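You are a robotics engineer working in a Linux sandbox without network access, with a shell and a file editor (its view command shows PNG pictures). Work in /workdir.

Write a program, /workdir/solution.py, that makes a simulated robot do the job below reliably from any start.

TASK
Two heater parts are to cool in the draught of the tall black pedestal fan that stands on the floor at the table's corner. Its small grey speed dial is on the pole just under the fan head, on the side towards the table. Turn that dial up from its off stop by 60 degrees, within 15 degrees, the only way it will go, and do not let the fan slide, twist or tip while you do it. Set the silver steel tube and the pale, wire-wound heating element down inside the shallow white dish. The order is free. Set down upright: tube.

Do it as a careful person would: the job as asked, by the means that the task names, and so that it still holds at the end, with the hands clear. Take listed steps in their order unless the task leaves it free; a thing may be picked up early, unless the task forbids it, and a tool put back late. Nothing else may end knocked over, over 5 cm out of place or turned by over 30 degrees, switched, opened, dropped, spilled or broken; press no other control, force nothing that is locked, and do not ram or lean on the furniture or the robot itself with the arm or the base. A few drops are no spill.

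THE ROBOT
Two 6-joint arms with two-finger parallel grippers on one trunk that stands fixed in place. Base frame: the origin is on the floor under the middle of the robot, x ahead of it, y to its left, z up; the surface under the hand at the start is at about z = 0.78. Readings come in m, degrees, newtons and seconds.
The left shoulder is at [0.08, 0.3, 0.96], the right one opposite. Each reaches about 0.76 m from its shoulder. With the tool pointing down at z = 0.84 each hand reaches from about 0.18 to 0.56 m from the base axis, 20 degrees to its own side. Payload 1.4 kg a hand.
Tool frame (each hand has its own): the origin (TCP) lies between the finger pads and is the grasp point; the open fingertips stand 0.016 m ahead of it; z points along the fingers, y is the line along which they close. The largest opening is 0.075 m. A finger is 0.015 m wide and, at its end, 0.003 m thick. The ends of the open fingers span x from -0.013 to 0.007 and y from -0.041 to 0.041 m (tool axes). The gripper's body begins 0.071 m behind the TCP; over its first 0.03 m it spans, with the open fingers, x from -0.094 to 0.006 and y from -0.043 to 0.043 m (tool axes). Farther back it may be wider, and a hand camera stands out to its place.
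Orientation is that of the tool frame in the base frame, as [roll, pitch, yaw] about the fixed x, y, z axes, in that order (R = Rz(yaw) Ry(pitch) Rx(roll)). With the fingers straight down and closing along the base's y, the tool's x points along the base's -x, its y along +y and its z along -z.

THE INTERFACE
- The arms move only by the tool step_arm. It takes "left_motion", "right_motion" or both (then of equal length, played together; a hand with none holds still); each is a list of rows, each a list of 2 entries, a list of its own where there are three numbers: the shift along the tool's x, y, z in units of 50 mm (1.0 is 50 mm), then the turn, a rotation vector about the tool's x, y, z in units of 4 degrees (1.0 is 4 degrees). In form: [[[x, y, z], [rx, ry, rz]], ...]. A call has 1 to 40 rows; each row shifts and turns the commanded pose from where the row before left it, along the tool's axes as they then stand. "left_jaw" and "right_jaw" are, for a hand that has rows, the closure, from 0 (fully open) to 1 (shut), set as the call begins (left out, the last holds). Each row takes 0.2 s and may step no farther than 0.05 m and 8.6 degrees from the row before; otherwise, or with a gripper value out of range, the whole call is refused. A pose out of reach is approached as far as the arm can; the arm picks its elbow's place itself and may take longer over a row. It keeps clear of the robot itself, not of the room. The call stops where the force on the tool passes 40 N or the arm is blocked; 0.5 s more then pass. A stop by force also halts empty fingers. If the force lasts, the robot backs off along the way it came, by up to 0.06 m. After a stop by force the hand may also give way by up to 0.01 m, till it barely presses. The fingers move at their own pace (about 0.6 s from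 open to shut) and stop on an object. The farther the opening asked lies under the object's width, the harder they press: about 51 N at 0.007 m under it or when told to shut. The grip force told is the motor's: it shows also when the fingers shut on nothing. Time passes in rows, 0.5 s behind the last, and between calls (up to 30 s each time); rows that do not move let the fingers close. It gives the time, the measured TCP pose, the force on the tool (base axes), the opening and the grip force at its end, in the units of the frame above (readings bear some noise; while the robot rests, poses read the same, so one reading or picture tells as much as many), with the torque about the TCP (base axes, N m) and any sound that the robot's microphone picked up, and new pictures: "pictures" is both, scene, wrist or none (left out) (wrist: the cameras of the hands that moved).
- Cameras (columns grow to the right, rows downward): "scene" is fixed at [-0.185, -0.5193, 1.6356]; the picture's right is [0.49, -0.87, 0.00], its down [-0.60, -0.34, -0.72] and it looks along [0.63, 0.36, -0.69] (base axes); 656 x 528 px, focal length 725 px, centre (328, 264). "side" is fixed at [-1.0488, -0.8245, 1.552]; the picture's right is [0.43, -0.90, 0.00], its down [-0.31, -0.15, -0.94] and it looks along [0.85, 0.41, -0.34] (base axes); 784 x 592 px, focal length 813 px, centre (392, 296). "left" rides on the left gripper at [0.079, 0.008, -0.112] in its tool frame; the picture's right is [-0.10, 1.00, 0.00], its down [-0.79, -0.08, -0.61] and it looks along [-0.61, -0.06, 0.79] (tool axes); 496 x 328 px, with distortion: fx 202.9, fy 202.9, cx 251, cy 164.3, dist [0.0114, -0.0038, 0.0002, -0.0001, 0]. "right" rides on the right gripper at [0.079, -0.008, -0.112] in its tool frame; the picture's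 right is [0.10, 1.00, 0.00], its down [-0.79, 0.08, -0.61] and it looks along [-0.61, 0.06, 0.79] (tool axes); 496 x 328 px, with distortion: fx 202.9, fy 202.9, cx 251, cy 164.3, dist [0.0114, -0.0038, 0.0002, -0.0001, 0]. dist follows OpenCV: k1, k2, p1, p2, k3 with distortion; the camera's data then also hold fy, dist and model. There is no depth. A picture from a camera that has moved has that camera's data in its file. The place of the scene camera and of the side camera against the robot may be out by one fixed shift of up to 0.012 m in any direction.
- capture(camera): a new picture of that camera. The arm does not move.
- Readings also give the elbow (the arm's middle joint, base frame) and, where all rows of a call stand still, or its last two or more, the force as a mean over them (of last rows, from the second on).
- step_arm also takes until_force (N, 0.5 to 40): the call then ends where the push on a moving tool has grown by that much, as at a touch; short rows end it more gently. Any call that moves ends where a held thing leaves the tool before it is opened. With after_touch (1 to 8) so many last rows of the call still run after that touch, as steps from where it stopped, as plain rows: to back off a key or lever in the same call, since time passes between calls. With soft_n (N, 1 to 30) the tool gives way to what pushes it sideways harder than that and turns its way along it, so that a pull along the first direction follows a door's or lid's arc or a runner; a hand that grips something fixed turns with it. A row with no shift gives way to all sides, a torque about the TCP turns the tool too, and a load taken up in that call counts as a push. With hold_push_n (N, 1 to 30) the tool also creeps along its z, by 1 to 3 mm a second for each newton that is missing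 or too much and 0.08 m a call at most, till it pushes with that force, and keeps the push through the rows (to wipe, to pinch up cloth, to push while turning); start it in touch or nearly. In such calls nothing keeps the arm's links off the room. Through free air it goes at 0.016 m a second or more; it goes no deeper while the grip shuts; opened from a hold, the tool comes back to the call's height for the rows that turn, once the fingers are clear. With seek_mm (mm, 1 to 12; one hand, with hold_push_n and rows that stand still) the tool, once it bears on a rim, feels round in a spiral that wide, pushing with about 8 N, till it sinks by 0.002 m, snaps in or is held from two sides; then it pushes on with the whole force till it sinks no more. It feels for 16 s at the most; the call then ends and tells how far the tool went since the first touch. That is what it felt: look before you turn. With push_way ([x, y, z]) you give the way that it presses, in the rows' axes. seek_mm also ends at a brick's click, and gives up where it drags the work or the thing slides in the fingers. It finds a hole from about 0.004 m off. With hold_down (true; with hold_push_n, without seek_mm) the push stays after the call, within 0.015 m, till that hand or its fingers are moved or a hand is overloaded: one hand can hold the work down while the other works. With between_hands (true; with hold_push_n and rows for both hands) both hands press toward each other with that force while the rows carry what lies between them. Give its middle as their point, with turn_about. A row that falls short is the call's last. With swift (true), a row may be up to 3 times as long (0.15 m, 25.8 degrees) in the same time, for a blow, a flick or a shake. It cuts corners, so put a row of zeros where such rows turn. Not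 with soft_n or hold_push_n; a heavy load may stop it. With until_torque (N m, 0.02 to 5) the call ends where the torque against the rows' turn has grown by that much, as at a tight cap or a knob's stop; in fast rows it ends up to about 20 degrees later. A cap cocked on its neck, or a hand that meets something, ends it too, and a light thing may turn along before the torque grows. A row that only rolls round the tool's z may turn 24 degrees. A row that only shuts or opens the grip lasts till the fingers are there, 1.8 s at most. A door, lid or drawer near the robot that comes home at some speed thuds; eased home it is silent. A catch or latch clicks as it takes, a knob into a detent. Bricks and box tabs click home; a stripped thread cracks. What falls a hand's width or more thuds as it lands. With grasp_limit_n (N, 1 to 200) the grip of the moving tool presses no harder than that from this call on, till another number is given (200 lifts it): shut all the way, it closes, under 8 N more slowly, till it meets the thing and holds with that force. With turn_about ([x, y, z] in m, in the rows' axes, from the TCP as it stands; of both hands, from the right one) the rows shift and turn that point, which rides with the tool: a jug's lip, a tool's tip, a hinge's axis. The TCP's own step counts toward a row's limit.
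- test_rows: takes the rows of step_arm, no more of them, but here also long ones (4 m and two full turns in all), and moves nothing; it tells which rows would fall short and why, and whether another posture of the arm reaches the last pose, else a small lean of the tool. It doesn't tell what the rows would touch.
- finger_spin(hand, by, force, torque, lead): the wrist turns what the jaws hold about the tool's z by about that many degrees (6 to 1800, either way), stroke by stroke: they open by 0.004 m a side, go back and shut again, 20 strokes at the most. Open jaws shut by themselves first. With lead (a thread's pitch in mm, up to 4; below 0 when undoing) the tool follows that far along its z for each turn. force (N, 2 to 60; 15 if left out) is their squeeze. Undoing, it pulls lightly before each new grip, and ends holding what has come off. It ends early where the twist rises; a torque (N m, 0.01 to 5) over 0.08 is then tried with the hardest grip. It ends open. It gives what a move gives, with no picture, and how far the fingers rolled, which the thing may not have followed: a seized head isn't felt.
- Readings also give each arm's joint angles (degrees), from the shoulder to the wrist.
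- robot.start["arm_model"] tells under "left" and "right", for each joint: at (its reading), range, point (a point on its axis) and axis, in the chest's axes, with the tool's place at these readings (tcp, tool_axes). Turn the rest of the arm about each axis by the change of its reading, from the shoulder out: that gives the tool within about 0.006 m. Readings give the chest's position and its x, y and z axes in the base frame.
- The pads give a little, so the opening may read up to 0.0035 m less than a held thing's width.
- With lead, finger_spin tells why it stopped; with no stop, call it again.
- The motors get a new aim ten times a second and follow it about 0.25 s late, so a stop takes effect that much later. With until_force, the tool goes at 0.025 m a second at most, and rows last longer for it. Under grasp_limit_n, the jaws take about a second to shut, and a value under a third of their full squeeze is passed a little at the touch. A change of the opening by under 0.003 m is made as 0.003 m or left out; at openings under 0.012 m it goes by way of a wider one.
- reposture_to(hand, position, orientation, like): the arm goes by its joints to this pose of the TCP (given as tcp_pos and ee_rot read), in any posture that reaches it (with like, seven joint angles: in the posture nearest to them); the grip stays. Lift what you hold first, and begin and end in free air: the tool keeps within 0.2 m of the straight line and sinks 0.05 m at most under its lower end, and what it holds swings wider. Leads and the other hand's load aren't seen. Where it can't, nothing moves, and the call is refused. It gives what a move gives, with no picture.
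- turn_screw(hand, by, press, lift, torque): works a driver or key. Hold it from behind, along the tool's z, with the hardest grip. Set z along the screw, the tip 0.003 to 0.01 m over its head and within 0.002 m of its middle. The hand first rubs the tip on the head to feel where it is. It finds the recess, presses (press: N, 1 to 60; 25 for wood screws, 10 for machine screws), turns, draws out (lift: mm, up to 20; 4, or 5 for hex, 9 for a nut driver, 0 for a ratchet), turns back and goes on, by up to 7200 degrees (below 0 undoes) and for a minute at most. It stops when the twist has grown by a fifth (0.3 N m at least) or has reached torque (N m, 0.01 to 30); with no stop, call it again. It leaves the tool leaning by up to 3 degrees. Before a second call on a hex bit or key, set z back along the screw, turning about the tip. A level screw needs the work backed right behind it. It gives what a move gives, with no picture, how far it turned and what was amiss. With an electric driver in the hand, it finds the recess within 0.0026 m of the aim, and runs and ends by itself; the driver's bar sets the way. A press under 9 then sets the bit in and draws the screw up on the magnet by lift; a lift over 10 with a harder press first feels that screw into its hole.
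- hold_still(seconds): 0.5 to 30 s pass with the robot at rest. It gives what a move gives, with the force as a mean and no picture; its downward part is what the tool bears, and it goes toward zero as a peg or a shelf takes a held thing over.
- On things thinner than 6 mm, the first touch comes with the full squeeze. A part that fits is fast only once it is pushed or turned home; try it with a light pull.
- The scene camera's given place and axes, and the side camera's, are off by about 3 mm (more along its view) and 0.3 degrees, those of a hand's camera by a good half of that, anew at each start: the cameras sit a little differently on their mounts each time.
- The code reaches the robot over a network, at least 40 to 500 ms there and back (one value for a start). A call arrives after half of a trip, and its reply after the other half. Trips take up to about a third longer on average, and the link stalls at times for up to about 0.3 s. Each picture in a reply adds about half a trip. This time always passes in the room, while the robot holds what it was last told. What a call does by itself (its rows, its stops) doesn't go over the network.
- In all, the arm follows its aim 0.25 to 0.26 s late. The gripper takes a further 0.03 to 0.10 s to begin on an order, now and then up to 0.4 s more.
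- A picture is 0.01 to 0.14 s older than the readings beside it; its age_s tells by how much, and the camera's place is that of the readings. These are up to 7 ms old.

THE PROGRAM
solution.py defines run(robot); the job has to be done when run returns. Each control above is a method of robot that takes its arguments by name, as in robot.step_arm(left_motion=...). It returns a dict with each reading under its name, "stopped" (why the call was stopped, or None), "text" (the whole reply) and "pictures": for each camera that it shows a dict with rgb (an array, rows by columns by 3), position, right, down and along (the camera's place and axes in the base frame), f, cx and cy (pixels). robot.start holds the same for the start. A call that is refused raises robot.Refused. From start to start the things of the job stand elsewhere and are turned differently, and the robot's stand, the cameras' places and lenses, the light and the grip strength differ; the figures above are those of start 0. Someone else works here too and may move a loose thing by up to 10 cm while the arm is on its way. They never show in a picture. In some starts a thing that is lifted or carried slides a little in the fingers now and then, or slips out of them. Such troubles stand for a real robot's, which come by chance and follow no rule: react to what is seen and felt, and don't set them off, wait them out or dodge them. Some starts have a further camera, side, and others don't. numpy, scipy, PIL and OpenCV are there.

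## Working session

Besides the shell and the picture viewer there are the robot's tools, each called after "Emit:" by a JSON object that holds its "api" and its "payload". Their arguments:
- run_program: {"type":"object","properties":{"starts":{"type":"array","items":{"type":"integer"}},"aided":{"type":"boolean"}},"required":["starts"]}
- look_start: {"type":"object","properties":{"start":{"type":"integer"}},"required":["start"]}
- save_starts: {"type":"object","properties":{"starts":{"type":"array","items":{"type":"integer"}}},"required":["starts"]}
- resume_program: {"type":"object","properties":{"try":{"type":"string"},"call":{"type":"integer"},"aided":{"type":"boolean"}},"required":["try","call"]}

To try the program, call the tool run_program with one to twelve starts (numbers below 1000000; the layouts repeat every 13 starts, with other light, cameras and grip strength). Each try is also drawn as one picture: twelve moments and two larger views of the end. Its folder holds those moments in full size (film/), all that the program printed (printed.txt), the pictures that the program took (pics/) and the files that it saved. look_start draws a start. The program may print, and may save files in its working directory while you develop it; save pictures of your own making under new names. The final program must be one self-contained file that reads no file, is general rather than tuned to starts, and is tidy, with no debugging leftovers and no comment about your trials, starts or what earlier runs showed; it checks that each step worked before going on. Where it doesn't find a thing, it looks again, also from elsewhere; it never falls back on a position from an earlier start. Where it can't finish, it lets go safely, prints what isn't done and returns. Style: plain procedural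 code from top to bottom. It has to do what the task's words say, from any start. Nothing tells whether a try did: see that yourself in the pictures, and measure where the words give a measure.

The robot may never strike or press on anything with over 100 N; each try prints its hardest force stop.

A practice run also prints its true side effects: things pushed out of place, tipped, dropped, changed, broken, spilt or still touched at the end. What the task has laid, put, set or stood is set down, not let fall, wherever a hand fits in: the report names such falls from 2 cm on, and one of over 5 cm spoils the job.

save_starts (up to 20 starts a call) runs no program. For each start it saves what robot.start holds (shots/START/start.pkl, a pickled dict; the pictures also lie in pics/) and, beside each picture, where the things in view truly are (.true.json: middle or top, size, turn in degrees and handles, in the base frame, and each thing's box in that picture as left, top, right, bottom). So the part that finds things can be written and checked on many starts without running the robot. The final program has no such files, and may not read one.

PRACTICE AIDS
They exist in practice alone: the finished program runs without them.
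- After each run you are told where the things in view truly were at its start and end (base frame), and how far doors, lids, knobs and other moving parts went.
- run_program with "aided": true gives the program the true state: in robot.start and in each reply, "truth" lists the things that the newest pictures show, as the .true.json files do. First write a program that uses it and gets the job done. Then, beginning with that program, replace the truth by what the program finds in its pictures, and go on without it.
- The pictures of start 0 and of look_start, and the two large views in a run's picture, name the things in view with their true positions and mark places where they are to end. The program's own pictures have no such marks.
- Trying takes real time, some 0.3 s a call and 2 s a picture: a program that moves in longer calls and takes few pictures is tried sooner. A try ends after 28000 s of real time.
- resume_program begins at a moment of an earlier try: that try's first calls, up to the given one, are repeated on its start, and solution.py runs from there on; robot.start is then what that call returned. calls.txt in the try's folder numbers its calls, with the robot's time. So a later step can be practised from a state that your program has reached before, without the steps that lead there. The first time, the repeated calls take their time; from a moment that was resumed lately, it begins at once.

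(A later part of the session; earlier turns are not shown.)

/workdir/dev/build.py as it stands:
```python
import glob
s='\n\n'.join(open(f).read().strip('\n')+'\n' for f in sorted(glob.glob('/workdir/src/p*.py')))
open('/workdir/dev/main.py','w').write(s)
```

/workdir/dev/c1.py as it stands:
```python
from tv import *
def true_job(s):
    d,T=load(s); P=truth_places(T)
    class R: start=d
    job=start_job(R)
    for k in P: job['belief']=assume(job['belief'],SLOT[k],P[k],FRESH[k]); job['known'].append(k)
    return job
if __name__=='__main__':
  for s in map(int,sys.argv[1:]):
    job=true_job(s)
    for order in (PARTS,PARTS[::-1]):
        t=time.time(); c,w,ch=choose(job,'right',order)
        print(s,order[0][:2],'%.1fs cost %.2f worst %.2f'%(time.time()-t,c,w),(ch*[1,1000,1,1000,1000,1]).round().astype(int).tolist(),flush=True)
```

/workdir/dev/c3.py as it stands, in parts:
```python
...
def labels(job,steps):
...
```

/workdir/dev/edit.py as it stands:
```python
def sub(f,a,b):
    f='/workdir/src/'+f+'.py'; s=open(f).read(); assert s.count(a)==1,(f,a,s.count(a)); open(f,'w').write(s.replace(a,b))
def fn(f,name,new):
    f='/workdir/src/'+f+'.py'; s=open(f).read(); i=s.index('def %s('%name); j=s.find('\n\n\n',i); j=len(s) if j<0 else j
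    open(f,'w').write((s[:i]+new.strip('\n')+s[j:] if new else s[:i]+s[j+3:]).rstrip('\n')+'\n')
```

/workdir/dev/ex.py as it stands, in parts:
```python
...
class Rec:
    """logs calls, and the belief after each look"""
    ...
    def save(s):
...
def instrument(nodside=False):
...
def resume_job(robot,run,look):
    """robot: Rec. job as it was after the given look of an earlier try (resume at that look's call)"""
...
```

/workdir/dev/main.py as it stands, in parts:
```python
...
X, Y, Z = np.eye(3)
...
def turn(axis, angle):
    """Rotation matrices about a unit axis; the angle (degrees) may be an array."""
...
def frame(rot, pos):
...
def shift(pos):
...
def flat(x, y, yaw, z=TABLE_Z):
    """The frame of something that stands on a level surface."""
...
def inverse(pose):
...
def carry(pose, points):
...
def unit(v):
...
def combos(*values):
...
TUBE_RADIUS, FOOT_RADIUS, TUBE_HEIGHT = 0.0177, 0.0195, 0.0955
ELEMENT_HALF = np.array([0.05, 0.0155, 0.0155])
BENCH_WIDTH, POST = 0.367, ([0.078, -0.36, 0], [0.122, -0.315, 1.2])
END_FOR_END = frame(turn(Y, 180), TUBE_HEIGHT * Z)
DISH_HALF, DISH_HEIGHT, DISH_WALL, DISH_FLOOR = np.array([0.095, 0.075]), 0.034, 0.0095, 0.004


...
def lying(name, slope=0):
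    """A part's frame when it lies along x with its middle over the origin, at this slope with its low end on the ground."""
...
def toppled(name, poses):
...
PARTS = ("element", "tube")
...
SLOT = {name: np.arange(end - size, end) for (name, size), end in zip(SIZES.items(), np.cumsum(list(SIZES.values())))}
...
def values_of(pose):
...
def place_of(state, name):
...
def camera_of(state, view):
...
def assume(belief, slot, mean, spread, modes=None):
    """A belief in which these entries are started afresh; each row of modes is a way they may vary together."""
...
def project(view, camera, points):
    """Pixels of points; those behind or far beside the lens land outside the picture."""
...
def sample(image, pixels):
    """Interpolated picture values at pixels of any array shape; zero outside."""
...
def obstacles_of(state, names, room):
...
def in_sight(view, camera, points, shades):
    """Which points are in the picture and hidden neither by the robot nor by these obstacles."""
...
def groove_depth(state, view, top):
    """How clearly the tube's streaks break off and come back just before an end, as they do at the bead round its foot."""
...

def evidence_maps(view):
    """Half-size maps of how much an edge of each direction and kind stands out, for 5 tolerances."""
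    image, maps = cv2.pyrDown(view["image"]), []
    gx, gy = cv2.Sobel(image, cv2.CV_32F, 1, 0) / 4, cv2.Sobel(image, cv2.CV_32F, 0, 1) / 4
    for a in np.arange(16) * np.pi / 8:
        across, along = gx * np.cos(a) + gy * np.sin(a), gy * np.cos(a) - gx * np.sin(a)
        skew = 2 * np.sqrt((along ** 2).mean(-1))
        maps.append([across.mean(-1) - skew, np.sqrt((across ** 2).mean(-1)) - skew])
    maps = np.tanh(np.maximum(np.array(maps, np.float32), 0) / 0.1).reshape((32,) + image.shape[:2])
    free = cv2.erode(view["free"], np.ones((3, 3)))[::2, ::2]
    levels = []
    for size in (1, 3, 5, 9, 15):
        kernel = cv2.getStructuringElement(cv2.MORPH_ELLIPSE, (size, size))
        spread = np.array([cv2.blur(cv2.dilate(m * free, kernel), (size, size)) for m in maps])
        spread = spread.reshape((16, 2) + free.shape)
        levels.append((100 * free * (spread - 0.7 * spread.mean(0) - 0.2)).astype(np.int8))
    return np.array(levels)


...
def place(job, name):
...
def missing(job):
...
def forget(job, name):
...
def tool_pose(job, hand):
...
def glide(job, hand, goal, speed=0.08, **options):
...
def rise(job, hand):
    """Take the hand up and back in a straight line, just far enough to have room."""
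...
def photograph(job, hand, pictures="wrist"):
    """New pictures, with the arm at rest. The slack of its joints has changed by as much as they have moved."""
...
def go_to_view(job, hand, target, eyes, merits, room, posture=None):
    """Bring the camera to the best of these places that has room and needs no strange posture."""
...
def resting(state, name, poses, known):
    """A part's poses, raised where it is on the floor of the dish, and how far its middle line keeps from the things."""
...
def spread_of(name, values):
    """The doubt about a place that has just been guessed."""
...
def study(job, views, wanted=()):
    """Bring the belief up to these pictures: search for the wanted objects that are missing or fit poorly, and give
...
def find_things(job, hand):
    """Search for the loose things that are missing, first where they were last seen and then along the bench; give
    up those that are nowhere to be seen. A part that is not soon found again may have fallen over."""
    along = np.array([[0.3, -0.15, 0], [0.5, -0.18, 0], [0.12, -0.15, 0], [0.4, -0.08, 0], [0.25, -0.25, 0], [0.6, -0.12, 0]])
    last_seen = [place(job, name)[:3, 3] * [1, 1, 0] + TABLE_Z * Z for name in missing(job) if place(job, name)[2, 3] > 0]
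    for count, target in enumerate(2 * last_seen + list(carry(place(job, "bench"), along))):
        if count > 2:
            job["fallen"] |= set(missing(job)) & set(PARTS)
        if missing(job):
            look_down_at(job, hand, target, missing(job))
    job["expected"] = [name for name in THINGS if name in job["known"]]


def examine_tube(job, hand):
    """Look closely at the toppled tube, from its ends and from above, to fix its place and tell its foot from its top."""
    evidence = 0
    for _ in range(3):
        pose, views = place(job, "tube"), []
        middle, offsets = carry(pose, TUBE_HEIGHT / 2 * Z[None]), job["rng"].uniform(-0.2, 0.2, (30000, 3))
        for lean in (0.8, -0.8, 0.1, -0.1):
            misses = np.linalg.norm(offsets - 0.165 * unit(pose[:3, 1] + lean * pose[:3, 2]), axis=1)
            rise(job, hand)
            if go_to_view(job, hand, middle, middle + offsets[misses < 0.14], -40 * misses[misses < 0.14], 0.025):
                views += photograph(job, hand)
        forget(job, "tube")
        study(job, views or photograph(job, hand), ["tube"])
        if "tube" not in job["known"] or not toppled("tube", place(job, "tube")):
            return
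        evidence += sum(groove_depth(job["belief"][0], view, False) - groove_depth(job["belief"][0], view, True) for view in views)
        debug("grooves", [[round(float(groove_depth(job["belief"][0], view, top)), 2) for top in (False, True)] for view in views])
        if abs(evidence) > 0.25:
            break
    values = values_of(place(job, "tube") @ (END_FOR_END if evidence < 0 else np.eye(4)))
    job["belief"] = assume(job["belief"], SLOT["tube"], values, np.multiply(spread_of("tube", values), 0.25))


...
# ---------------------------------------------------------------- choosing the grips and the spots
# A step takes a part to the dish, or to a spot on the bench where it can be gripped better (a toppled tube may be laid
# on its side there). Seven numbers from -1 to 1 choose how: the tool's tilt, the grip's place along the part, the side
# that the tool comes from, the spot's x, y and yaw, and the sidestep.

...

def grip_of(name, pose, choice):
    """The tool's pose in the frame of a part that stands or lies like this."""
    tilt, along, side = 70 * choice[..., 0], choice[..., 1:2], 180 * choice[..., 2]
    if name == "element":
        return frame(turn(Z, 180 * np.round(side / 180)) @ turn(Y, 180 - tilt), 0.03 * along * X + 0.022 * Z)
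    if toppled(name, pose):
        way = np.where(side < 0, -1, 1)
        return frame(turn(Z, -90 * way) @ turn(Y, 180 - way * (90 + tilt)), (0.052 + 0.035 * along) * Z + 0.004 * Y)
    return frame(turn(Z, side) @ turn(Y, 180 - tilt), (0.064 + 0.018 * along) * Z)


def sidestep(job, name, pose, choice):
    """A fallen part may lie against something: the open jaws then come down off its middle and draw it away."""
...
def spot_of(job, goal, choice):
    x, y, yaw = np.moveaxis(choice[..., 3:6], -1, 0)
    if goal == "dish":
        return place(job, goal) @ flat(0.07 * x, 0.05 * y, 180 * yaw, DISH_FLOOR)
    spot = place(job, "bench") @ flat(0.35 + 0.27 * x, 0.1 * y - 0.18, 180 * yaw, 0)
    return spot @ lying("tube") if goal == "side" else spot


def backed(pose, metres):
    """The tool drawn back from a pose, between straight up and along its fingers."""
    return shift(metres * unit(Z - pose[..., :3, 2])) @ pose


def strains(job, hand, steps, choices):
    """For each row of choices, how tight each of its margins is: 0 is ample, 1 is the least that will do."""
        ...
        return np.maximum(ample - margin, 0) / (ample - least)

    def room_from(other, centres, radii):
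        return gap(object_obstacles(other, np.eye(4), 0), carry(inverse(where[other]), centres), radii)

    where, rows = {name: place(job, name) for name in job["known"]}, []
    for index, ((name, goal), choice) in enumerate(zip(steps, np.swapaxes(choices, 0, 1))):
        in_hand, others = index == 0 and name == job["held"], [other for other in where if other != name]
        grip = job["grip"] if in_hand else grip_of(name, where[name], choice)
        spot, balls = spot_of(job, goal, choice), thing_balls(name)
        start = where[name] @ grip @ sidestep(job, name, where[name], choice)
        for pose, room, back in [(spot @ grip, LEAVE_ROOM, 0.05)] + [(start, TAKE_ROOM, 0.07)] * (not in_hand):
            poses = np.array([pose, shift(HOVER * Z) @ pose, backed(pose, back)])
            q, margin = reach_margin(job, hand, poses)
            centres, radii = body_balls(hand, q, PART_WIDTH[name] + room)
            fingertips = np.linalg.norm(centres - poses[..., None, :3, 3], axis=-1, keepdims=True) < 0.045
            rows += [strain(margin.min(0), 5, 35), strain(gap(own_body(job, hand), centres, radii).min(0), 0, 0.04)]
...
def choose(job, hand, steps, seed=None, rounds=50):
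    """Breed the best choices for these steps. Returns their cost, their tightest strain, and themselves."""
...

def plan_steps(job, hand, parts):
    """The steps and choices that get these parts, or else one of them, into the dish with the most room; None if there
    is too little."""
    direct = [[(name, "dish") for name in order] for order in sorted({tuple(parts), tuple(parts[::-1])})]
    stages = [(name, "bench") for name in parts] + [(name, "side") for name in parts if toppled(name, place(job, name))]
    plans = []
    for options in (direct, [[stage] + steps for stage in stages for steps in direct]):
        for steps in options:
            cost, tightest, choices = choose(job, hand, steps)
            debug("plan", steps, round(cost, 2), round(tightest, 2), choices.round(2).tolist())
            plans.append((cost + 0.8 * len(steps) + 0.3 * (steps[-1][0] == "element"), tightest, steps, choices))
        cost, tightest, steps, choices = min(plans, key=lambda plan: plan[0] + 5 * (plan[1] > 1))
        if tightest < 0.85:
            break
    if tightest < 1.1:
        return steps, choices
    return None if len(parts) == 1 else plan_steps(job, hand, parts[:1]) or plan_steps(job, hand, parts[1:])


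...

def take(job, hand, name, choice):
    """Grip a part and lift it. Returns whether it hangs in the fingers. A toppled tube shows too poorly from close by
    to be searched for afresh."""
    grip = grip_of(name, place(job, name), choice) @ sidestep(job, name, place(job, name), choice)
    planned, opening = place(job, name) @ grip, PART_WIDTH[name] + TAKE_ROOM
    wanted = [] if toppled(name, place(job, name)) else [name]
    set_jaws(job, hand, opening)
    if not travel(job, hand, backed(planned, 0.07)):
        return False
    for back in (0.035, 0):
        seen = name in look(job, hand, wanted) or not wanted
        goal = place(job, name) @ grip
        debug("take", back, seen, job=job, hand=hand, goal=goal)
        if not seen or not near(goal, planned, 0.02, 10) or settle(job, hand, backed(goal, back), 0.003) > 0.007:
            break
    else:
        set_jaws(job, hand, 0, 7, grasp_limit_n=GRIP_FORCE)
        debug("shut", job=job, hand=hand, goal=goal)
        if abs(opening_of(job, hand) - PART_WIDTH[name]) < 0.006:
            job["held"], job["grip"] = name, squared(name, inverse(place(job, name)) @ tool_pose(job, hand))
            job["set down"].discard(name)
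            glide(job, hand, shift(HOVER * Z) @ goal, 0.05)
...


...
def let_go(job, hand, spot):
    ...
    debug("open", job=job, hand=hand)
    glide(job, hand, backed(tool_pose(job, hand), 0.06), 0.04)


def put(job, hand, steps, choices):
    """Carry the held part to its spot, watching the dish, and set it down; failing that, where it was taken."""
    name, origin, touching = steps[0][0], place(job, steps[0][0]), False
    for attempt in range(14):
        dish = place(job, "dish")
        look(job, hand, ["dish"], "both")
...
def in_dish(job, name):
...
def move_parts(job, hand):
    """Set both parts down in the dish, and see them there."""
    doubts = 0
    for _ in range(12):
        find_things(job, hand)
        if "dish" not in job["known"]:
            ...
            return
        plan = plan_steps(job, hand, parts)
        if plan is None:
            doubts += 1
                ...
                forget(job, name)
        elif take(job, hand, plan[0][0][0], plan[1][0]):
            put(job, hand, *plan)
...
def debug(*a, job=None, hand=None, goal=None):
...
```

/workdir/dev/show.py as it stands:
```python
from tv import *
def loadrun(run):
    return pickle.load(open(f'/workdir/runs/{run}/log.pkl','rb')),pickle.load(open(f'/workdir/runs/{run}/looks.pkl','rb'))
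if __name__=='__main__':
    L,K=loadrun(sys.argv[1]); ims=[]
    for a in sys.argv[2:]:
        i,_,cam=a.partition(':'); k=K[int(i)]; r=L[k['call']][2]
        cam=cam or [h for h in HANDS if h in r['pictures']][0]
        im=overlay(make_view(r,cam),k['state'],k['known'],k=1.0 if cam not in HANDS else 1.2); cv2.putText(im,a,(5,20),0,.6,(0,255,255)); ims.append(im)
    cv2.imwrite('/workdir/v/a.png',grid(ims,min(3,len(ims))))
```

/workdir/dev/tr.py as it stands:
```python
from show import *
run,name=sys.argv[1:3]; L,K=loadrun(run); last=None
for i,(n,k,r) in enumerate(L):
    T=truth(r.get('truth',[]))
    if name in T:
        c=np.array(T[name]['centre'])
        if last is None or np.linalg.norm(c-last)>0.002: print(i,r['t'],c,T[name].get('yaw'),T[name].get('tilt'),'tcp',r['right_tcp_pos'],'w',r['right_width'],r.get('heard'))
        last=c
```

```bash
cd /workdir; cp -r src src_017; cd dev; cat > ed.py <<'E'
from edit import *
sub('p1','''END_FOR_END = frame(turn(Y, 180), TUBE_HEIGHT * Z)
''','''END_FOR_END = frame(turn(Y, 180), TUBE_HEIGHT * Z)
ON_EDGE = frame(turn(X, -60), ELEMENT_HALF * Y) @ shift(-ELEMENT_HALF * Y)
''')
sub('p2','''def evidence_maps(''','''def brassiness(state, view, known):
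    """How clearly the element's terminals show at each end of its top, +y side, underside and -y side (nan: unseen)."""
    pose, camera, scores = place_of(state, "element"), camera_of(state, view), np.full((4, 2), np.nan)
    shades = obstacles_of(state, [name for name in known if name != "element"], -0.002)
    patch = np.stack(combos(np.linspace(0.0435, 0.0495, 5), np.linspace(-0.012, 0.012, 17), [ELEMENT_HALF[2]]), -1)
    for face, end in np.ndindex(scores.shape):
        side = pose @ frame(turn(X, -90 * face) @ turn(Z, 180 * end), ELEMENT_HALF[2] * Z)
        points = carry(side, patch)
        if unit(camera[:3, 3] - points.mean(0)) @ side[:3, 2] > 0.35 and in_sight(view, camera, points, shades).mean() > 0.8:
            yellow = sample(view["image"], project(view, camera, points)) @ [0.5, 0.5, -1]
            scores[face, end] = np.percentile(yellow, 88) - np.percentile(yellow, 30)
    return scores


def evidence_maps(''')
fn('p3b','examine_tube','''
def close_views(job, hand, middle, directions):
    """Pictures of a point from close by, as nearly from these directions as the arm can manage."""
    views, offsets = [], job["rng"].uniform(-0.2, 0.2, (30000, 3))
    for direction in directions:
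        misses = np.linalg.norm(offsets - 0.165 * unit(direction), axis=1)
        rise(job, hand)
        if go_to_view(job, hand, middle, middle + offsets[misses < 0.14], -40 * misses[misses < 0.14], 0.025):
            views += photograph(job, hand)
    return views or photograph(job, hand)


def reorient(job, name, change):
    values = values_of(place(job, name) @ change)
    job["belief"] = assume(job["belief"], SLOT[name], values, np.multiply(spread_of(name, values), 0.25))


def examine_tube(job, hand):
    """Look closely at the toppled tube, from its ends and from above, to fix its place and tell its foot from its top."""
    evidence = 0
    for _ in range(3):
        pose = place(job, "tube")
        directions = pose[:3, 1] + np.outer([0.8, -0.8, 0.1, -0.1], pose[:3, 2])
        views = close_views(job, hand, carry(pose, TUBE_HEIGHT / 2 * Z[None]), directions)
        forget(job, "tube")
        study(job, views, ["tube"])
        if "tube" not in job["known"] or not toppled("tube", place(job, "tube")):
            return
        evidence += sum(groove_depth(job["belief"][0], view, False) - groove_depth(job["belief"][0], view, True) for view in views)
        debug("grooves", [[round(float(groove_depth(job["belief"][0], view, top)), 2) for top in (False, True)] for view in views])
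        if abs(evidence) > 0.25:
            break
    reorient(job, "tube", END_FOR_END if evidence < 0 else np.eye(4))


def examine_element(job, hand):
    """Whether the element has rolled over in its fall, so that its terminals are no longer on top. If they are on a
    side, that side is made its -y side."""
    pose = place(job, "element")
    views = close_views(job, hand, carry(pose, ELEMENT_HALF[2] * Z[None]), Z + np.outer([1.2, 0, -1.2], pose[:3, 1]))
    study(job, views, ["element"])
    scores = np.fmax.reduce([brassiness(job["belief"][0], view, job["known"]) for view in views])
    face = np.argmax(np.nan_to_num(scores, nan=0.11).max(1))
    debug("brass", face, scores.round(2).tolist())
    reorient(job, "element", flat(0, 0, 180 * (face == 1), 0))
    return face > 0
''')
sub('p5','''# A step takes a part to the dish, or to a spot on the bench where it can be gripped better (a toppled tube may be laid
# on its side there). Seven numbers from -1 to 1 choose how: the tool's tilt, the grip's place along the part, the side
# that the tool comes from, the spot's x, y and yaw, and the sidestep.''','''# A step takes a part to the dish, or to a spot on the bench where it can be gripped better. There a toppled tube may be
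# laid on its side, and an element that has rolled over is set on an edge, from which it tips on to its next face.
# Seven numbers from -1 to 1 choose how: the tool's tilt, the grip's place along the part, the side that the tool comes
# from, the spot's x, y and yaw, and the sidestep.''')
sub('p5','def grip_of(name, pose, choice):','def grip_of(name, goal, pose, choice):')
sub('p5','''        return frame(turn(Z, 180 * np.round(side / 180)) @ turn(Y, 180 - tilt), 0.03 * along * X + 0.022 * Z)''','''        height = 0.029 if goal == "edge" else 0.022
        return frame(turn(Z, 180 * np.round(side / 180)) @ turn(Y, 180 - tilt), 0.03 * along * X + height * Z)''')
sub('p5','''    return spot @ lying("tube") if goal == "side" else spot''','''    return spot @ {"bench": np.eye(4), "side": lying("tube"), "edge": ON_EDGE}[goal]''')
fn('p5','backed','''
def backed(pose, metres):
    """The tool drawn back from a pose: between straight up and along its fingers, or along them if one is underneath."""
    return shift(metres * unit(Z * (np.abs(pose[..., 2:3, 1]) < 0.6) - pose[..., :3, 2])) @ pose
''')
sub('p5','grip_of(name, where[name], choice)','grip_of(name, goal, where[name], choice)')
sub('p5','''def plan_steps(''','''def plan_roll(job, hand):
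    steps = [("element", "edge")]
    _, tightest, choices = choose(job, hand, steps)
    debug("roll", round(tightest, 2), choices.round(2).tolist())
    return (steps, choices) if tightest < 1.1 else None


def plan_steps(''')
sub('p6','''def take(job, hand, name, choice):''','''def take(job, hand, name, aim, choice):''')
sub('p6','grip_of(name, place(job, name), choice)','grip_of(name, aim, place(job, name), choice)')
sub('p6','''    glide(job, hand, backed(tool_pose(job, hand), 0.06), 0.04)
''','''    glide(job, hand, backed(tool_pose(job, hand), 0.06), 0.04)
    if name == "element" and name in job["fallen"]:
        forget(job, name)
''')
sub('p6','''    for _ in range(12):
        find_things''','''    for attempt in range(14):
        find_things''')
sub('p6','''        if missing(job):
            continue
        parts''','''        rolled = "element" in job["fallen"] & set(job["known"]) and not missing(job) and examine_element(job, hand)
        if missing(job):
            continue
        parts''')
sub('p6','''        plan = plan_steps(job, hand, parts)
''','''        plan = (rolled and attempt < 9 and plan_roll(job, hand)) or plan_steps(job, hand, parts)
''')
sub('p6','take(job, hand, plan[0][0][0], plan[1][0])','take(job, hand, *plan[0][0], plan[1][0])')
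E
python ed.py; python build.py; cat > c6.py <<'E'
from c1 import *
from c3 import labels
main.debug=lambda *a,**k: None
seed=int(sys.argv[1]); rng=np.random.default_rng(seed)
for n in range(int(sys.argv[2])):
    s=(n+seed)%13
    job=true_job(s); st=job['belief'][0]; a=place(job,'element')[:3,3].copy(); b=place(job,'dish')[:3,3]; job['fallen']={'element'}
    while True:
        c=a+(b-a)*rng.random()+rng.normal(size=3)*.03
        P=flat(c[0],c[1],rng.uniform(0,360)); P,room=resting(st,'element',P[None],['bench','dish','tube'])
        inb=(inverse(place(job,'bench'))@P[0])[:2,3]
        if room[0]>0.02 and inb[0]>0.02 and -BENCH_WIDTH+.05<inb[1]<-0.02: break
    st[SLOT['element']]=values_of(P[0]); steps=[('element','edge')]; ch=choose(job,'right',steps)[2]
    S=strains(job,'right',steps,ch[None])[0]; out=' '.join('%s %.2f'%(l,v) for l,v in zip(labels(job,steps),S) if v>.6)
    print(n,s,'r %.2f'%np.linalg.norm(c[:2]-[.06,-.3]),'z %.3f room %.3f'%(P[0,2,3],room[0]),ch.round(2),out,flush=True)
E
python c6.py 0 20; grep -n "" ../runs/017_start21/calls.txt | sed -n 18,28p | cut -c1-150
```

```text
0 0 r 0.29 z 0.780 room 0.043 [[ 0.09 -0.72 -0.93  0.69  1.    0.55  0.23]] 0el.put.bench 0.93
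1 1 r 0.34 z 0.780 room 0.050 [[ 0.21 -0.07  0.97 -0.9  -0.97  0.47  0.04]] 0el.put.bench 0.86
2 2 r 0.35 z 0.780 room 0.050 [[ 0.27 -0.49 -0.47 -1.   -0.28 -0.19  0.46]] 0el.put.bench 0.87 0el.take.tube 0.69
3 3 r 0.33 z 0.780 room 0.050 [[ 0.21 -0.03  0.58  0.36 -0.71  0.57  0.07]] 0el.put.bench 0.86
4 4 r 0.57 z 0.780 room 0.037 [[ 0.42  0.24  0.17 -0.22  0.79  0.21  0.68]] 0el.put.bench 0.91 0el.take.dish 0.69
5 5 r 0.54 z 0.780 room 0.050 [[ 0.66 -0.93 -0.55 -0.48  0.95  0.68 -0.98]] 0el.put.bench 1.01 0el.take.reach 1.05 0along 0.65 0side 0.79
6 6 r 0.57 z 0.784 room 0.029 [[ 0.42  0.36 -0.35 -0.56 -1.   -0.12 -0.62]] 0el.put.bench 0.91 0el.take.fan 0.93
7 7 r 0.54 z 0.780 room 0.050 [[ 0.52 -0.12 -0.44 -0.55  1.    0.1   0.19]] 0el.put.bench 0.95
8 8 r 0.38 z 0.780 room 0.050 [[ 0.17  0.37  0.04 -0.58  0.74  0.22 -0.1 ]] 0el.put.bench 0.88
9 9 r 0.43 z 0.780 room 0.048 [[ 0.21 -0.29  0.69  0.44 -0.97  0.48  0.19]] 0el.put.bench 0.86
10 10 r 0.53 z 0.784 room 0.035 [[ 0.33  0.1   0.43 -0.63  0.44  0.13  0.17]] 0el.put.bench 0.88
11 11 r 0.59 z 0.784 room 0.032 [[ 0.46  0.3  -0.6   0.28 -0.92  0.69  0.04]] 0el.put.bench 0.92
12 12 r 0.64 z 0.780 room 0.050 [[ 0.7  -0.59 -0.33 -0.41  1.    0.06  0.39]] 0el.put.bench 1.03
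13 0 r 0.35 z 0.780 room 0.050 [[0.21 0.1  0.24 0.71 0.94 0.35 0.03]] 0el.put.bench 0.86
14 1 r 0.45 z 0.780 room 0.050 [[ 0.21  0.01 -0.07 -0.07  0.47  0.23  0.  ]] 0el.put.bench 0.86
15 2 r 0.37 z 0.780 room 0.031 [[ 0.41 -0.99 -0.02 -1.   -0.29 -0.24  0.35]] 0el.put.bench 0.91 0el.take.reach 0.68 0el.take.tube 0.72 0along 0.69
16 3 r 0.36 z 0.780 room 0.050 [[ 0.21 -0.03  0.46  0.68 -1.    0.34  0.09]] 0el.put.bench 0.86
17 4 r 0.54 z 0.780 room 0.050 [[ 0.35 -0.12  0.56 -0.96 -1.    0.59  0.22]] 0el.put.bench 0.89
18 5 r 0.56 z 0.780 room 0.037 [[-0.14  1.   -0.6  -0.56  1.    0.57 -1.  ]] 0el.put.bench 1.08 0el.take.reach 2.59 0el.take.bench 0.82 0along 0.70 0side 0.80
19 6 r 0.35 z 0.780 room 0.048 [[ 0.21  0.06 -0.17 -0.39 -0.98  0.01 -0.04]] 0el.put.bench 0.86
18:18 102.7 s step_arm
19:19 105.4 s step_arm
20:20 108.8 s step_arm
21:21 112.8 s step_arm
22:22 114.5 s step_arm
23:23 119.5 s step_arm
24:24 120.2 s step_arm
25:25 131.6 s step_arm
26:26 132.5 s step_arm
27:27 144.1 s step_arm
28:28 148.1 s step_arm
```

```bash
cd /workdir/dev; sed -i 's/frame(turn(X, -60), ELEMENT_HALF \* Y)/frame(turn(X, -57), ELEMENT_HALF * Y)/' ../src/p1.py; python build.py; cat > ../solution.py <<'E'
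import sys; sys.path.insert(0,'/workdir/dev')
from ex import *
def run(robot):
    t=robot.start['t']; run,look=('017_start21',8) if t<126 else ('017_start26',11)
    robot=Rec(robot); instrument(); job,k=resume_job(robot,run,look)
    try: move_parts(job,'right'); print([bool(in_dish(job,n)) for n in PARTS])
    except Exception: traceback.print_exc(file=sys.stdout)
    finally: robot.save()
E
```

```text
(no output)
```

Emit:
{"api": "resume_program", "payload": {"try": "017_start21", "call": 24, "aided": true}}

```text
start 21: the program ran to its end; ended at 352 s after 97 calls; force stops 0; side effects: none; picture: runs/018_start21/film.png
truly, at the start (base frame, m): second line fan speed dial middle [0.673, 0.16, 0.955], turned to 0.0 degrees (shut 0.0, open 180.0); returned heating element middle [0.357, -0.251, 0.795], turned -175.0 degrees; counting dish top [0.61, -0.414, 0.784], turned 179.0 degrees; sample heater tube middle [0.386, -0.435, 0.827], turned -140.0 degrees; counting dish middle [0.61, -0.414, 0.797], turned 179.0 degrees
truly, at the end (base frame, m): second line fan speed dial middle [0.673, 0.16, 0.955], turned to 0.0 degrees (shut 0.0, open 180.0); returned heating element middle [0.594, -0.418, 0.799], turned -43.0 degrees; counting dish top [0.61, -0.414, 0.784], turned 179.0 degrees; sample heater tube middle [0.663, -0.39, 0.831], turned -51.0 degrees; counting dish middle [0.61, -0.414, 0.797], turned 179.0 degrees
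truly, parts that move: second line fan speed dial turns from 0 (shut) to 180 (open) degrees: 0 at the start, 0 to 0 on the way, 0 at the end
[True, True]
```

Emit:
{"api": "resume_program", "payload": {"try": "017_start26", "call": 27, "aided": true}}

```text
start 26: the program ran to its end; ended at 417 s after 96 calls; force stops 0; side effects: element back tipped; picture: runs/019_start26/film.png
truly, at the start (base frame, m): second line fan speed dial middle [0.623, 0.11, 0.955], turned to 0.0 degrees (shut 0.0, open 180.0); returned heating element middle [0.329, -0.287, 0.795], turned 2.0 degrees; counting dish top [0.539, -0.433, 0.784], turned 97.0 degrees; sample heater tube middle [0.292, -0.361, 0.827], turned 96.0 degrees; counting dish middle [0.539, -0.433, 0.797], turned 97.0 degrees
truly, at the end (base frame, m): second line fan speed dial middle [0.623, 0.11, 0.955], turned to 0.0 degrees (shut 0.0, open 180.0); returned heating element middle [0.754, -0.352, 0.795], turned -86.0 degrees; counting dish top [0.54, -0.434, 0.784], turned 97.0 degrees; sample heater tube middle [0.538, -0.393, 0.831], turned 94.0 degrees; counting dish middle [0.54, -0.434, 0.797], turned 97.0 degrees; second line fan rotor middle [0.7, -0.023, 1.17], turned to -0.0 degrees (shut 0.0, open 360.0)
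truly, parts that move: second line fan speed dial turns from 0 (shut) to 180 (open) degrees: 0 at the start, 0 to 0 on the way, 0 at the end; second line fan rotor turns from 0 (shut) to 360 (open) degrees: -0 at the start, -0 to -0 on the way, -0 at the end; second line fan head turns from -12 (shut) to 16 (open) degrees: 0.1 at the start, 0.1 to 0.1 on the way, 0.1 at the end
[False, True]
```

```bash
cd /workdir/runs; for s in 018_start21 019_start26; do echo == $s; grep -v "^tally\|^find\|^fan\|^swung\|^plan" $s/debug.txt | cut -c1-190 | head -64;  (cd ../dev; python tr.py $s element); done
```

```text
== 018_start21
LOOK 0 call 4 t 124.3 seen ['be', 'fa', 'di', 'tu', 'el']  di [2, 0, 0] el [3, 0, 0] tu [3, 0, 1]
LOOK 1 call 6 t 135.5 seen ['be', 'fa', 'di', 'tu']  di [2, -1, 0] el [3, 0, 0] tu [2, 0, 1]
LOOK 2 call 13 t 154.6 seen ['be', 'fa', 'di', 'tu', 'el']  di [1, -1, 0] el [3, 1, 0] tu [2, 0, 1]
brass 1 [[0.03, 0.04], [0.48, 0.04], [nan, nan], [0.02, 0.02]]
roll 0.75 [[0.23, -0.22, -0.69, -0.55, 1.0, 0.47, 0.06]]
LOOK 3 call 16 t 164.0 seen ['be', 'fa', 'di', 'tu', 'el']  di [2, 0, 0] el [2, 1, 0] tu [2, 1, 1]
take 0.035 True t 164.0 None F [2.4, -0.1, 0.5] w 0.0558 0.0  off [-9.2 -0.9 68.8] 0.5
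LOOK 4 call 18 t 167.4 seen ['fa', 'di', 'tu', 'el']  di [2, 0, 0] el [2, 1, 0] tu [2, 1, 1]
take 0 True t 167.4 None F [-1.0, -0.9, 0.8] w 0.0558 0.2  off [-3.6  0.3 36.5] 0.3
shut t 173.5 None F [-1.6, -0.3, 2.3] w 0.0304 21.6  off [-0.6 -0.2 -0.3] 0.3
lifted t 176.1 None F [-0.3, -1.2, -2.9] w 0.0304 21.4  off [-1.3  0.6 67.6] 0.3
LOOK 5 call 22 t 176.8 seen ['be', 'fa', 'di', 'tu']  di [2, -1, 0] el [1, 0, -1] tu [2, 1, 1]
spot 0.7560057336587765 [[0.18, -0.02, -0.4, -0.55, 1.0, 0.47, 0.03]]
put 0 t 176.8 None F [0.4, 0.2, -3.3] w 0.0304 21.4  off [-75.7  -0.4  67.9] 108.3
ferry [ 0.    -0.03   0.012] 0.09 0.05
LOOK 6 call 24 t 183.8 seen ['be', 'fa', 'di', 'tu']  di [1, -1, 0] el [3, 2, -1] tu [2, 1, 1]
put 1 t 183.8 None F [-0.1, -1.3, 2.2] w 0.0304 21.7  off [-1.1 -1.1 68.2] 0.6
down 45 t 186.7 None F [0.7, -0.1, 1.9] w 0.0304 21.4  off [-0.   0.1 46.2] 0.3
down 37 t 188.1 None F [0.2, 0.8, 2.6] w 0.0304 21.8  off [-0.7 -0.6 36.7] 0.2
down 28 t 189.4 None F [-0.3, 0.1, 1.8] w 0.0304 21.9  off [-0.4  0.1 26.4] 0.3
down 17 t 190.8 None F [0.2, -1.1, 2.2] w 0.0304 21.6  off [ 0.5  0.1 18.8] 0.1
down 10 t 192.2 None F [1.2, 1.3, 1.5] w 0.0304 21.7  off [-0.   0.2 10.5] 0.5
down 1 t 193.6 None F [-1.5, -0.5, 2.6] w 0.0304 21.8  off [2.1 0.2 1.8] 0.3
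down -7 t 194.9 None F [0.9, 0.4, 3.1] w 0.0304 21.7  off [ 3.1  0.4 -1. ] 1.3
LOOK 7 call 33 t 196.5 seen ['be', 'fa', 'di', 'tu']  di [1, -1, 0] el [2, 2, -1] tu [2, 0, 1]
open t 199.1 None F [0.5, -1.7, -0.5] w 0.0484 0.0 
LOOK 8 call 38 t 208.3 seen ['be', 'fa', 'di', 'tu', 'el']  di [2, -1, 0] el [2, 0, 0] tu [2, 0, 1]
LOOK 9 call 40 t 217.9 seen ['be', 'fa', 'di', 'tu', 'el']  di [1, 0, 0] el [1, 0, 0] tu [2, 0, 1]
LOOK 10 call 48 t 235.4 seen ['be', 'fa', 'di', 'el']  di [2, 0, 0] el [2, 0, 0] tu [2, 0, 1]
brass 0 [[0.06, 0.63], [0.02, 0.02], [nan, nan], [nan, nan]]
LOOK 11 call 51 t 252.5 seen ['be', 'di', 'el']  di [2, 0, 0] el [2, 0, 0] tu [2, 0, 1]
take 0.035 True t 252.5 None F [-0.7, 0.4, 1.4] w 0.0566 0.1  off [  0.3 -16.   65.1] 0.3
LOOK 12 call 53 t 256.0 seen ['be', 'di', 'el']  di [2, -1, 0] el [2, 0, 0] tu [2, 0, 1]
take 0 True t 256.0 None F [-1.2, -0.8, 1.6] w 0.0566 0.1  off [-0.6 -9.6 36.7] 0.3
shut t 261.9 None F [-1.2, -0.6, 1.3] w 0.0304 22.3  off [-1.3  0.8 -1.6] 0.4
lifted t 264.5 None F [0.6, 0.4, -3.0] w 0.0304 22.6  off [-1.   0.5 67.4] 0.8
LOOK 13 call 57 t 265.2 seen ['be', 'fa', 'di']  di [2, -1, 0] el [2, -1, 0] tu [2, 1, 1]
spot 0.3494064221722296 [[0.53, 0.05, -0.23, -0.26, -0.02, -0.23, -0.08], [0.63, 0.21, -0.6, 0.65, 0.51, 0.71, 0.12]]
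put 0 t 265.2 None F [0.0, 0.3, -1.9] w 0.0304 22.7  off [-114.6  132.8   64.1] 127.7
ferry [0.    0.    0.012] 0.07 0.034
LOOK 14 call 59 t 273.4 seen ['be', 'fa', 'di']  di [2, 0, 0] el [3, 1, 2] tu [2, 1, 1]
put 1 t 273.4 None F [4.7, -1.6, -0.8] w 0.0304 22.2  off [-3.2 -3.1 70.3] 0.6
down 45 t 276.4 None F [-1.8, -0.5, 1.2] w 0.0304 22.6  off [ 0.4  0.4 47.8] 0.1
down 39 t 277.8 None F [0.1, 0.0, 1.3] w 0.0304 22.8  off [ 0.2  0.1 38.6] 0.1
down 30 t 279.2 None F [0.2, 0.0, 3.2] w 0.0304 22.7  off [ 0.2  0.4 31.5] 0.4
down 23 t 280.6 None F [-6.4, 0.9, -0.7] w 0.0304 22.0  off [-2.7  0.5 16. ] 0.7
down 7 t 281.9 None F [-1.3, -0.6, 1.1] w 0.0304 22.5  off [ 3.1 -0.6 12.2] 0.5
down 3 t 283.3 None F [-5.8, 1.0, 0.2] w 0.0304 22.5  off [-0.8  0.1  0.6] 0.2
down -8 t 284.7 None F [0.6, -0.5, 4.7] w 0.0304 22.7  off [ 1.5 -0.3 -0.4] 0.4
LOOK 15 call 68 t 286.2 seen ['be', 'fa', 'di']  di [2, 0, 0] el [2, 3, 0] tu [2, 1, 1]
open t 289.0 None F [-2.8, 1.2, 1.0] w 0.0484 0.0 
LOOK 16 call 73 t 297.5 seen ['be', 'fa', 'di', 'el']  di [2, 0, 0] el [1, 0, 1] tu [3, 3, 1]
LOOK 17 call 76 t 306.3 seen ['be', 'di', 'tu', 'el']  di [2, -1, 0] el [1, 1, 0] tu [3, 2, 1]
take 0.035 True t 306.3 None F [-0.2, -1.3, 1.1] w 0.0636 0.0  off [ 2.9 26.2 71. ] 1.5
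LOOK 18 call 78 t 309.9 seen ['be', 'di', 'tu', 'el']  di [3, -1, 0] el [1, 1, 0] tu [3, 2, 1]
take 0 True t 309.9 None F [0.4, 0.7, 0.7] w 0.0636 0.0  off [ 1.2 13.4 31.3] 0.7
shut t 315.8 None F [-1.6, 0.8, 1.2] w 0.0378 21.1  off [-1.9  0.2 -2.2] 0.5
lifted t 318.4 None F [-0.4, 0.2, -2.8] w 0.0378 21.5  off [-0.5  1.4 70.1] 0.7
LOOK 19 call 82 t 319.1 seen ['be', 'fa', 'di', 'el']  di [2, -1, 0] el [2, 1, 0] tu [4, 3, 1]
spot 0.30124830223873067 [[0.54, -0.01, -0.62, 0.64, 0.5, 0.6, -0.0]]
put 0 t 319.1 None F [-0.7, -0.6, -2.4] w 0.0378 20.8  off [-269.8  -41.9   67.7] 89.4
ferry [0.    0.    0.012] 0.06 0.041
LOOK 20 call 84 t 325.6 seen ['be', 'fa', 'di']  di [2, 0, 0] el [2, 1, 0] tu [1, 4, 2]
put 1 t 325.6 None F [-7.8, 0.7, -0.8] w 0.0378 21.2  off [-2.4 -5.2 70.9] 1.3
1 120.2 [ 0.39  -0.295  0.795] -180.0 90 tcp [0.4181, -0.2733, 0.923] w 0.0008 None
20 173.5 [ 0.39  -0.293  0.796] -179.0 90 tcp [0.3947, -0.2926, 0.8093] w 0.0304 None
21 176.1 [ 0.39  -0.293  0.863] -179.0 90 tcp [0.3946, -0.2918, 0.8771] w 0.0304 None
23 183.0 [ 0.48 -0.29  0.87] 84.0 33 tcp [0.4709, -0.2941, 0.8773] w 0.0304 None
25 186.7 [ 0.482 -0.289  0.848] 84.0 33 tcp [0.4718, -0.2929, 0.8552] w 0.0304 None
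26 188.1 [ 0.481 -0.289  0.839] 84.0 33 tcp [0.471, -0.2936, 0.8457] w 0.0304 None
27 189.4 [ 0.481 -0.289  0.828] 84.0 33 tcp [0.4713, -0.2929, 0.8354] w 0.0304 None
28 190.8 [ 0.482 -0.289  0.821] 84.0 33 tcp [0.4721, -0.2929, 0.8278] w 0.0304 None
29 192.2 [ 0.482 -0.287  0.813] 85.0 33 tcp [0.4715, -0.2928, 0.8195] w 0.0304 None
30 193.6 [ 0.484 -0.288  0.804] 85.0 33 tcp [0.4736, -0.2929, 0.8108] w 0.0304 None
31 194.9 [ 0.485 -0.288  0.801] 85.0 32 tcp [0.4746, -0.2927, 0.808] w 0.0304 None
34 199.1 [ 0.482 -0.287  0.8  ] 85.0 22 tcp [0.476, -0.2927, 0.8109] w 0.0484 None
35 201.7 [ 0.479 -0.287  0.795] 85.0 0 tcp [0.4246, -0.2719, 0.8358] w 0.0484 None
56 264.5 [ 0.478 -0.287  0.864] 85.0 0 tcp [0.4777, -0.2868, 0.8711] w 0.0304 None
58 272.6 [ 0.589 -0.419  0.87 ] -42.0 1 tcp [0.5921, -0.423, 0.8747] w 0.0304 None
60 276.4 [ 0.592 -0.418  0.848] -43.0 0 tcp [0.5957, -0.4195, 0.8523] w 0.0304 None
61 277.8 [ 0.592 -0.418  0.839] -43.0 0 tcp [0.5956, -0.4198, 0.8431] w 0.0304 None
62 279.2 [ 0.592 -0.418  0.832] -43.0 0 tcp [0.5956, -0.4195, 0.836] w 0.0304 None
63 280.6 [ 0.589 -0.417  0.816] -43.0 1 tcp [0.5927, -0.4194, 0.8204] w 0.0304 None
64 281.9 [ 0.595 -0.418  0.812] -43.0 1 tcp [0.5985, -0.4206, 0.8166] w 0.0304 None
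65 283.3 [ 0.591 -0.417  0.801] -43.0 0 tcp [0.5946, -0.4198, 0.805] w 0.0304 None
66 284.7 [ 0.594 -0.418  0.8  ] -43.0 0 tcp [0.5969, -0.4202, 0.804] w 0.0304 None
== 019_start26
LOOK 0 call 4 t 137.5 seen ['be', 'fa', 'di', 'tu', 'el']  di [0, -1, 0] el [0, 0, 0] tu [1, 0, 1]
LOOK 1 call 6 t 147.2 seen ['be', 'fa', 'di', 'tu', 'el']  di [0, -1, 0] el [0, 0, 0] tu [1, -1, 1]
LOOK 2 call 14 t 167.0 seen ['be', 'fa', 'di', 'tu', 'el']  di [0, 0, 0] el [0, 0, 0] tu [0, 0, 1]
brass 1 [[0.02, 0.02], [0.03, nan], [nan, nan], [0.02, 0.01]]
roll 0.79 [[0.17, -0.35, 0.99, 0.7, 0.95, 0.53, -0.03]]
LOOK 3 call 17 t 176.1 seen ['fa', 'di', 'el']  di [0, 1, 0] el [0, 1, 0] tu [1, 0, 1]
take 0.035 True t 176.1 None F [0.3, -0.8, -1.7] w 0.0561 0.0  off [-6.1 -5.6 68.4] 0.6
LOOK 4 call 19 t 179.4 seen ['fa', 'di', 'el']  di [0, 1, 0] el [0, 1, 0] tu [1, 0, 1]
take 0 True t 179.4 None F [0.3, -0.8, 2.5] w 0.0561 0.0  off [-2.5 -3.2 36.2] 0.6
shut t 185.1 None F [0.4, -0.3, 1.5] w 0.0304 21.0  off [1.2 2.5 1.1] 0.6
lifted t 187.5 None F [0.7, 0.3, -3.4] w 0.0304 21.2  off [-2.3 -1.9 65.5] 0.6
LOOK 5 call 23 t 188.2 seen ['be', 'fa', 'di', 'tu']  di [0, 0, 0] el [0, -1, 1] tu [1, 0, 1]
spot 0.763503492047269 [[-0.07, -0.0, 0.57, 0.68, 0.89, 0.53, 0.0]]
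put 0 t 188.2 None F [0.7, 0.5, -2.4] w 0.0304 21.3  off [-326.6   91.3   65.5] 123.4
ferry [ 0.    -0.09   0.012] 0.14 0.032
LOOK 6 call 25 t 196.0 seen ['be', 'fa', 'di', 'tu']  di [0, -1, 0] el [3, 2, 3] tu [1, 0, 1]
put 1 t 196.0 None F [-5.6, 0.1, 0.8] w 0.0304 21.3  off [ 0.7 -2.8 72.4] 0.4
down 45 t 199.0 None F [0.1, -0.1, 2.5] w 0.0304 21.7  off [-1.9  1.7 42.3] 0.5
down 33 t 200.5 None F [-6.4, 0.6, 1.0] w 0.0304 21.6  off [ 0.1  0.1 33.5] 0.3
down 24 t 201.8 None F [-1.2, -0.3, 1.2] w 0.0304 20.9  off [ 1.8 -0.3 27.6] 0.6
down 19 t 203.2 None F [-1.7, 0.0, 1.7] w 0.0304 21.3  off [-1.9 -0.  15.7] 0.3
down 7 t 204.6 None F [-10.6, 1.8, 2.7] w 0.0304 21.4  off [ 0.5 -0.5  6.9] 0.1
down -2 t 206.0 None F [-3.9, 0.2, 1.8] w 0.0304 21.5  off [1.4 0.7 3.3] 0.4
LOOK 7 call 33 t 207.5 seen ['be', 'fa', 'di', 'tu']  di [0, -1, 0] el [3, 1, 2] tu [1, 0, 1]
open t 210.1 None F [-3.2, 0.8, 1.5] w 0.0485 0.5 
LOOK 8 call 38 t 218.2 seen ['be', 'fa', 'di', 'tu', 'el']  di [1, -1, 0] el [3, 0, 0] tu [1, 0, 1]
LOOK 9 call 40 t 229.1 seen ['be', 'fa', 'di', 'tu', 'el']  di [1, 0, 0] el [3, -1, 0] tu [1, 0, 1]
LOOK 10 call 45 t 244.5 seen ['be', 'el']  di [0, 0, 0] el [2, -1, 0] tu [1, 0, 1]
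brass 2 [[0.08, 0.07], [0.06, 0.07], [nan, nan], [nan, nan]]
roll 6.4 [[-0.49, -1.0, -0.3, -0.72, 1.0, 0.29, 1.0]]
LOOK 11 call 49 t 287.4 seen ['be', 'fa', 'di', 'tu']  di [0, -1, 0] el [3, -1, 0] tu [1, 0, 1]
take 0.035 True t 287.4 None F [-1.1, 2.1, 0.8] w 0.0634 0.0  off [-13.3 -21.8  65.3] 1.4
LOOK 12 call 51 t 290.7 seen ['be', 'fa', 'di', 'tu']  di [0, 0, 0] el [2, -1, 0] tu [1, 1, 1]
take 0 True t 290.7 None F [-1.4, 0.8, 0.2] w 0.0634 0.1  off [ -4.5 -12.   32.4] 0.2
shut t 296.3 None F [-0.7, -0.5, 1.2] w 0.0366 24.3  off [-0.1 -1.2 -0.1] 0.4
lifted t 298.9 None F [-0.5, -0.3, -2.1] w 0.0366 24.6  off [ 0.6  0.4 68.8] 0.6
LOOK 13 call 55 t 299.6 seen ['be', 'fa', 'di', 'el']  di [0, 0, 0] el [3, -1, 0] tu [0, 1, 0]
spot 0.2989613978092379 [[-0.78, -0.0, -0.47, 0.59, -0.02, -0.55, -0.0]]
put 0 t 299.6 None F [-0.1, -0.4, -2.7] w 0.0366 24.8  off [-242.8   33.6   65.1] 2.5
ferry [0.    0.06  0.012] 0.23 0.021
LOOK 14 call 57 t 306.1 seen ['be', 'fa', 'di', 'el']  di [0, -1, 0] el [3, -1, 0] tu [1, -2, 0]
put 1 t 306.1 None F [-3.3, 3.7, -0.2] w 0.0366 24.0  off [-2.2  1.7 68.4] 1.0
down 45 t 309.2 None F [-0.1, -0.3, 0.9] w 0.0366 24.2  off [ 1.3 -0.6 44.2] 0.5
down 35 t 310.6 None F [0.2, 0.0, 0.9] w 0.0366 24.3  off [-0.2 -0.8 34.2] 0.5
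down 25 t 312.0 None F [-2.3, 1.1, 0.3] w 0.0366 24.0  off [-0.8  0.9 26.4] 0.2
down 17 t 313.3 None F [-1.0, 1.5, 1.5] w 0.0366 24.6  off [ 0.3  0.6 16.8] 0.3
down 8 t 314.7 None F [-1.0, 0.7, 0.9] w 0.0366 24.3  off [ 1.  -0.9  8.8] 0.2
down 0 t 316.1 None F [-0.6, 0.6, 1.0] w 0.0366 24.3  off [-0.3 -0.1 -0.1] 0.4
down -9 t 317.5 None F [-3.0, 1.6, 3.6] w 0.0366 24.0  off [ 2.1  0.4 -0.7] 0.8
LOOK 15 call 66 t 319.0 seen ['be', 'fa', 'di', 'el']  di [0, 0, 0] el [3, -1, 0] tu [1, 0, -1]
open t 321.8 None F [-1.6, 0.6, 1.7] w 0.0554 0.2 
LOOK 16 call 71 t 328.8 seen ['be', 'fa', 'di', 'tu']  di [0, -1, 0] el [3, -1, 0] tu [1, -1, 0]
LOOK 17 call 77 t 342.4 seen ['el']  di [0, -1, 0] el [2, -3, 0] tu [1, -1, 0]
brass 1 [[0.03, 0.08], [nan, 0.06], [nan, nan], [nan, nan]]
roll 6.4 [[-0.48, 1.0, -0.98, -0.98, -1.0, 0.29, 1.0]]
LOOK 18 call 80 t 361.2 seen ['be', 'fa', 'di', 'tu', 'el']  di [0, -1, 0] el [3, 0, 0] tu [1, -1, 0]
LOOK 19 call 82 t 371.4 seen ['be', 'fa', 'di', 'tu']  di [0, -1, 0] el [3, 0, 0] tu [1, -1, 0]
LOOK 20 call 87 t 387.1 seen ['be', 'el']  di [0, -1, 0] el [2, -1, 0] tu [1, -1, 0]
brass 0 [[0.02, nan], [nan, nan], [nan, nan], [0.02, 0.02]]
LOOK 21 call 90 t 397.8 seen ['be', 'fa', 'di', 'tu', 'el']  di [0, -1, 0] el [2, -1, 0] tu [1, -2, 0]
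LOOK 22 call 92 t 407.6 seen ['be', 'fa', 'di', 'tu', 'el']  di [0, -1, 0] el [2, -2, 0] tu [1, -1, 0]
LOOK 23 call 97 t 416.9 seen ['be', 'el']  di [0, -1, 0] el [2, -2, 0] tu [1, -1, 0]
brass 1 [[0.02, 0.03], [nan, nan], [nan, nan], [0.02, nan]]
1 132.8 [ 0.42  -0.28   0.795] 30.0 180 tcp [0.4662, -0.3622, 0.8912] w 0.0 None
21 185.1 [ 0.419 -0.278  0.796] 31.0 180 tcp [0.4319, -0.2694, 0.812] w 0.0304 None
22 187.5 [ 0.415 -0.281  0.859] 30.0 179 tcp [0.4282, -0.2739, 0.8766] w 0.0304 None
24 195.2 [ 0.762 -0.356  0.87 ] -84.0 124 tcp [0.7509, -0.3625, 0.8862] w 0.0304 None
26 199.0 [ 0.76  -0.352  0.841] -84.0 124 tcp [0.7484, -0.3577, 0.856] w 0.0304 None
27 200.5 [ 0.762 -0.351  0.831] -83.0 123 tcp [0.7504, -0.3593, 0.8472] w 0.0304 None
28 201.8 [ 0.763 -0.353  0.826] -84.0 123 tcp [0.752, -0.3596, 0.8414] w 0.0304 None
29 203.2 [ 0.76  -0.351  0.814] -83.0 123 tcp [0.7484, -0.3594, 0.8294] w 0.0304 None
30 204.6 [ 0.762 -0.352  0.805] -83.0 123 tcp [0.7508, -0.3599, 0.8206] w 0.0304 None
31 206.0 [ 0.763 -0.352  0.802] -83.0 123 tcp [0.7517, -0.3586, 0.817] w 0.0304 None
34 210.1 [ 0.759 -0.352  0.8  ] -83.0 112 tcp [0.7531, -0.3585, 0.8198] w 0.0485 None
35 212.7 [ 0.754 -0.352  0.795] -86.0 90 tcp [0.7006, -0.3519, 0.8465] w 0.0485 None
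```

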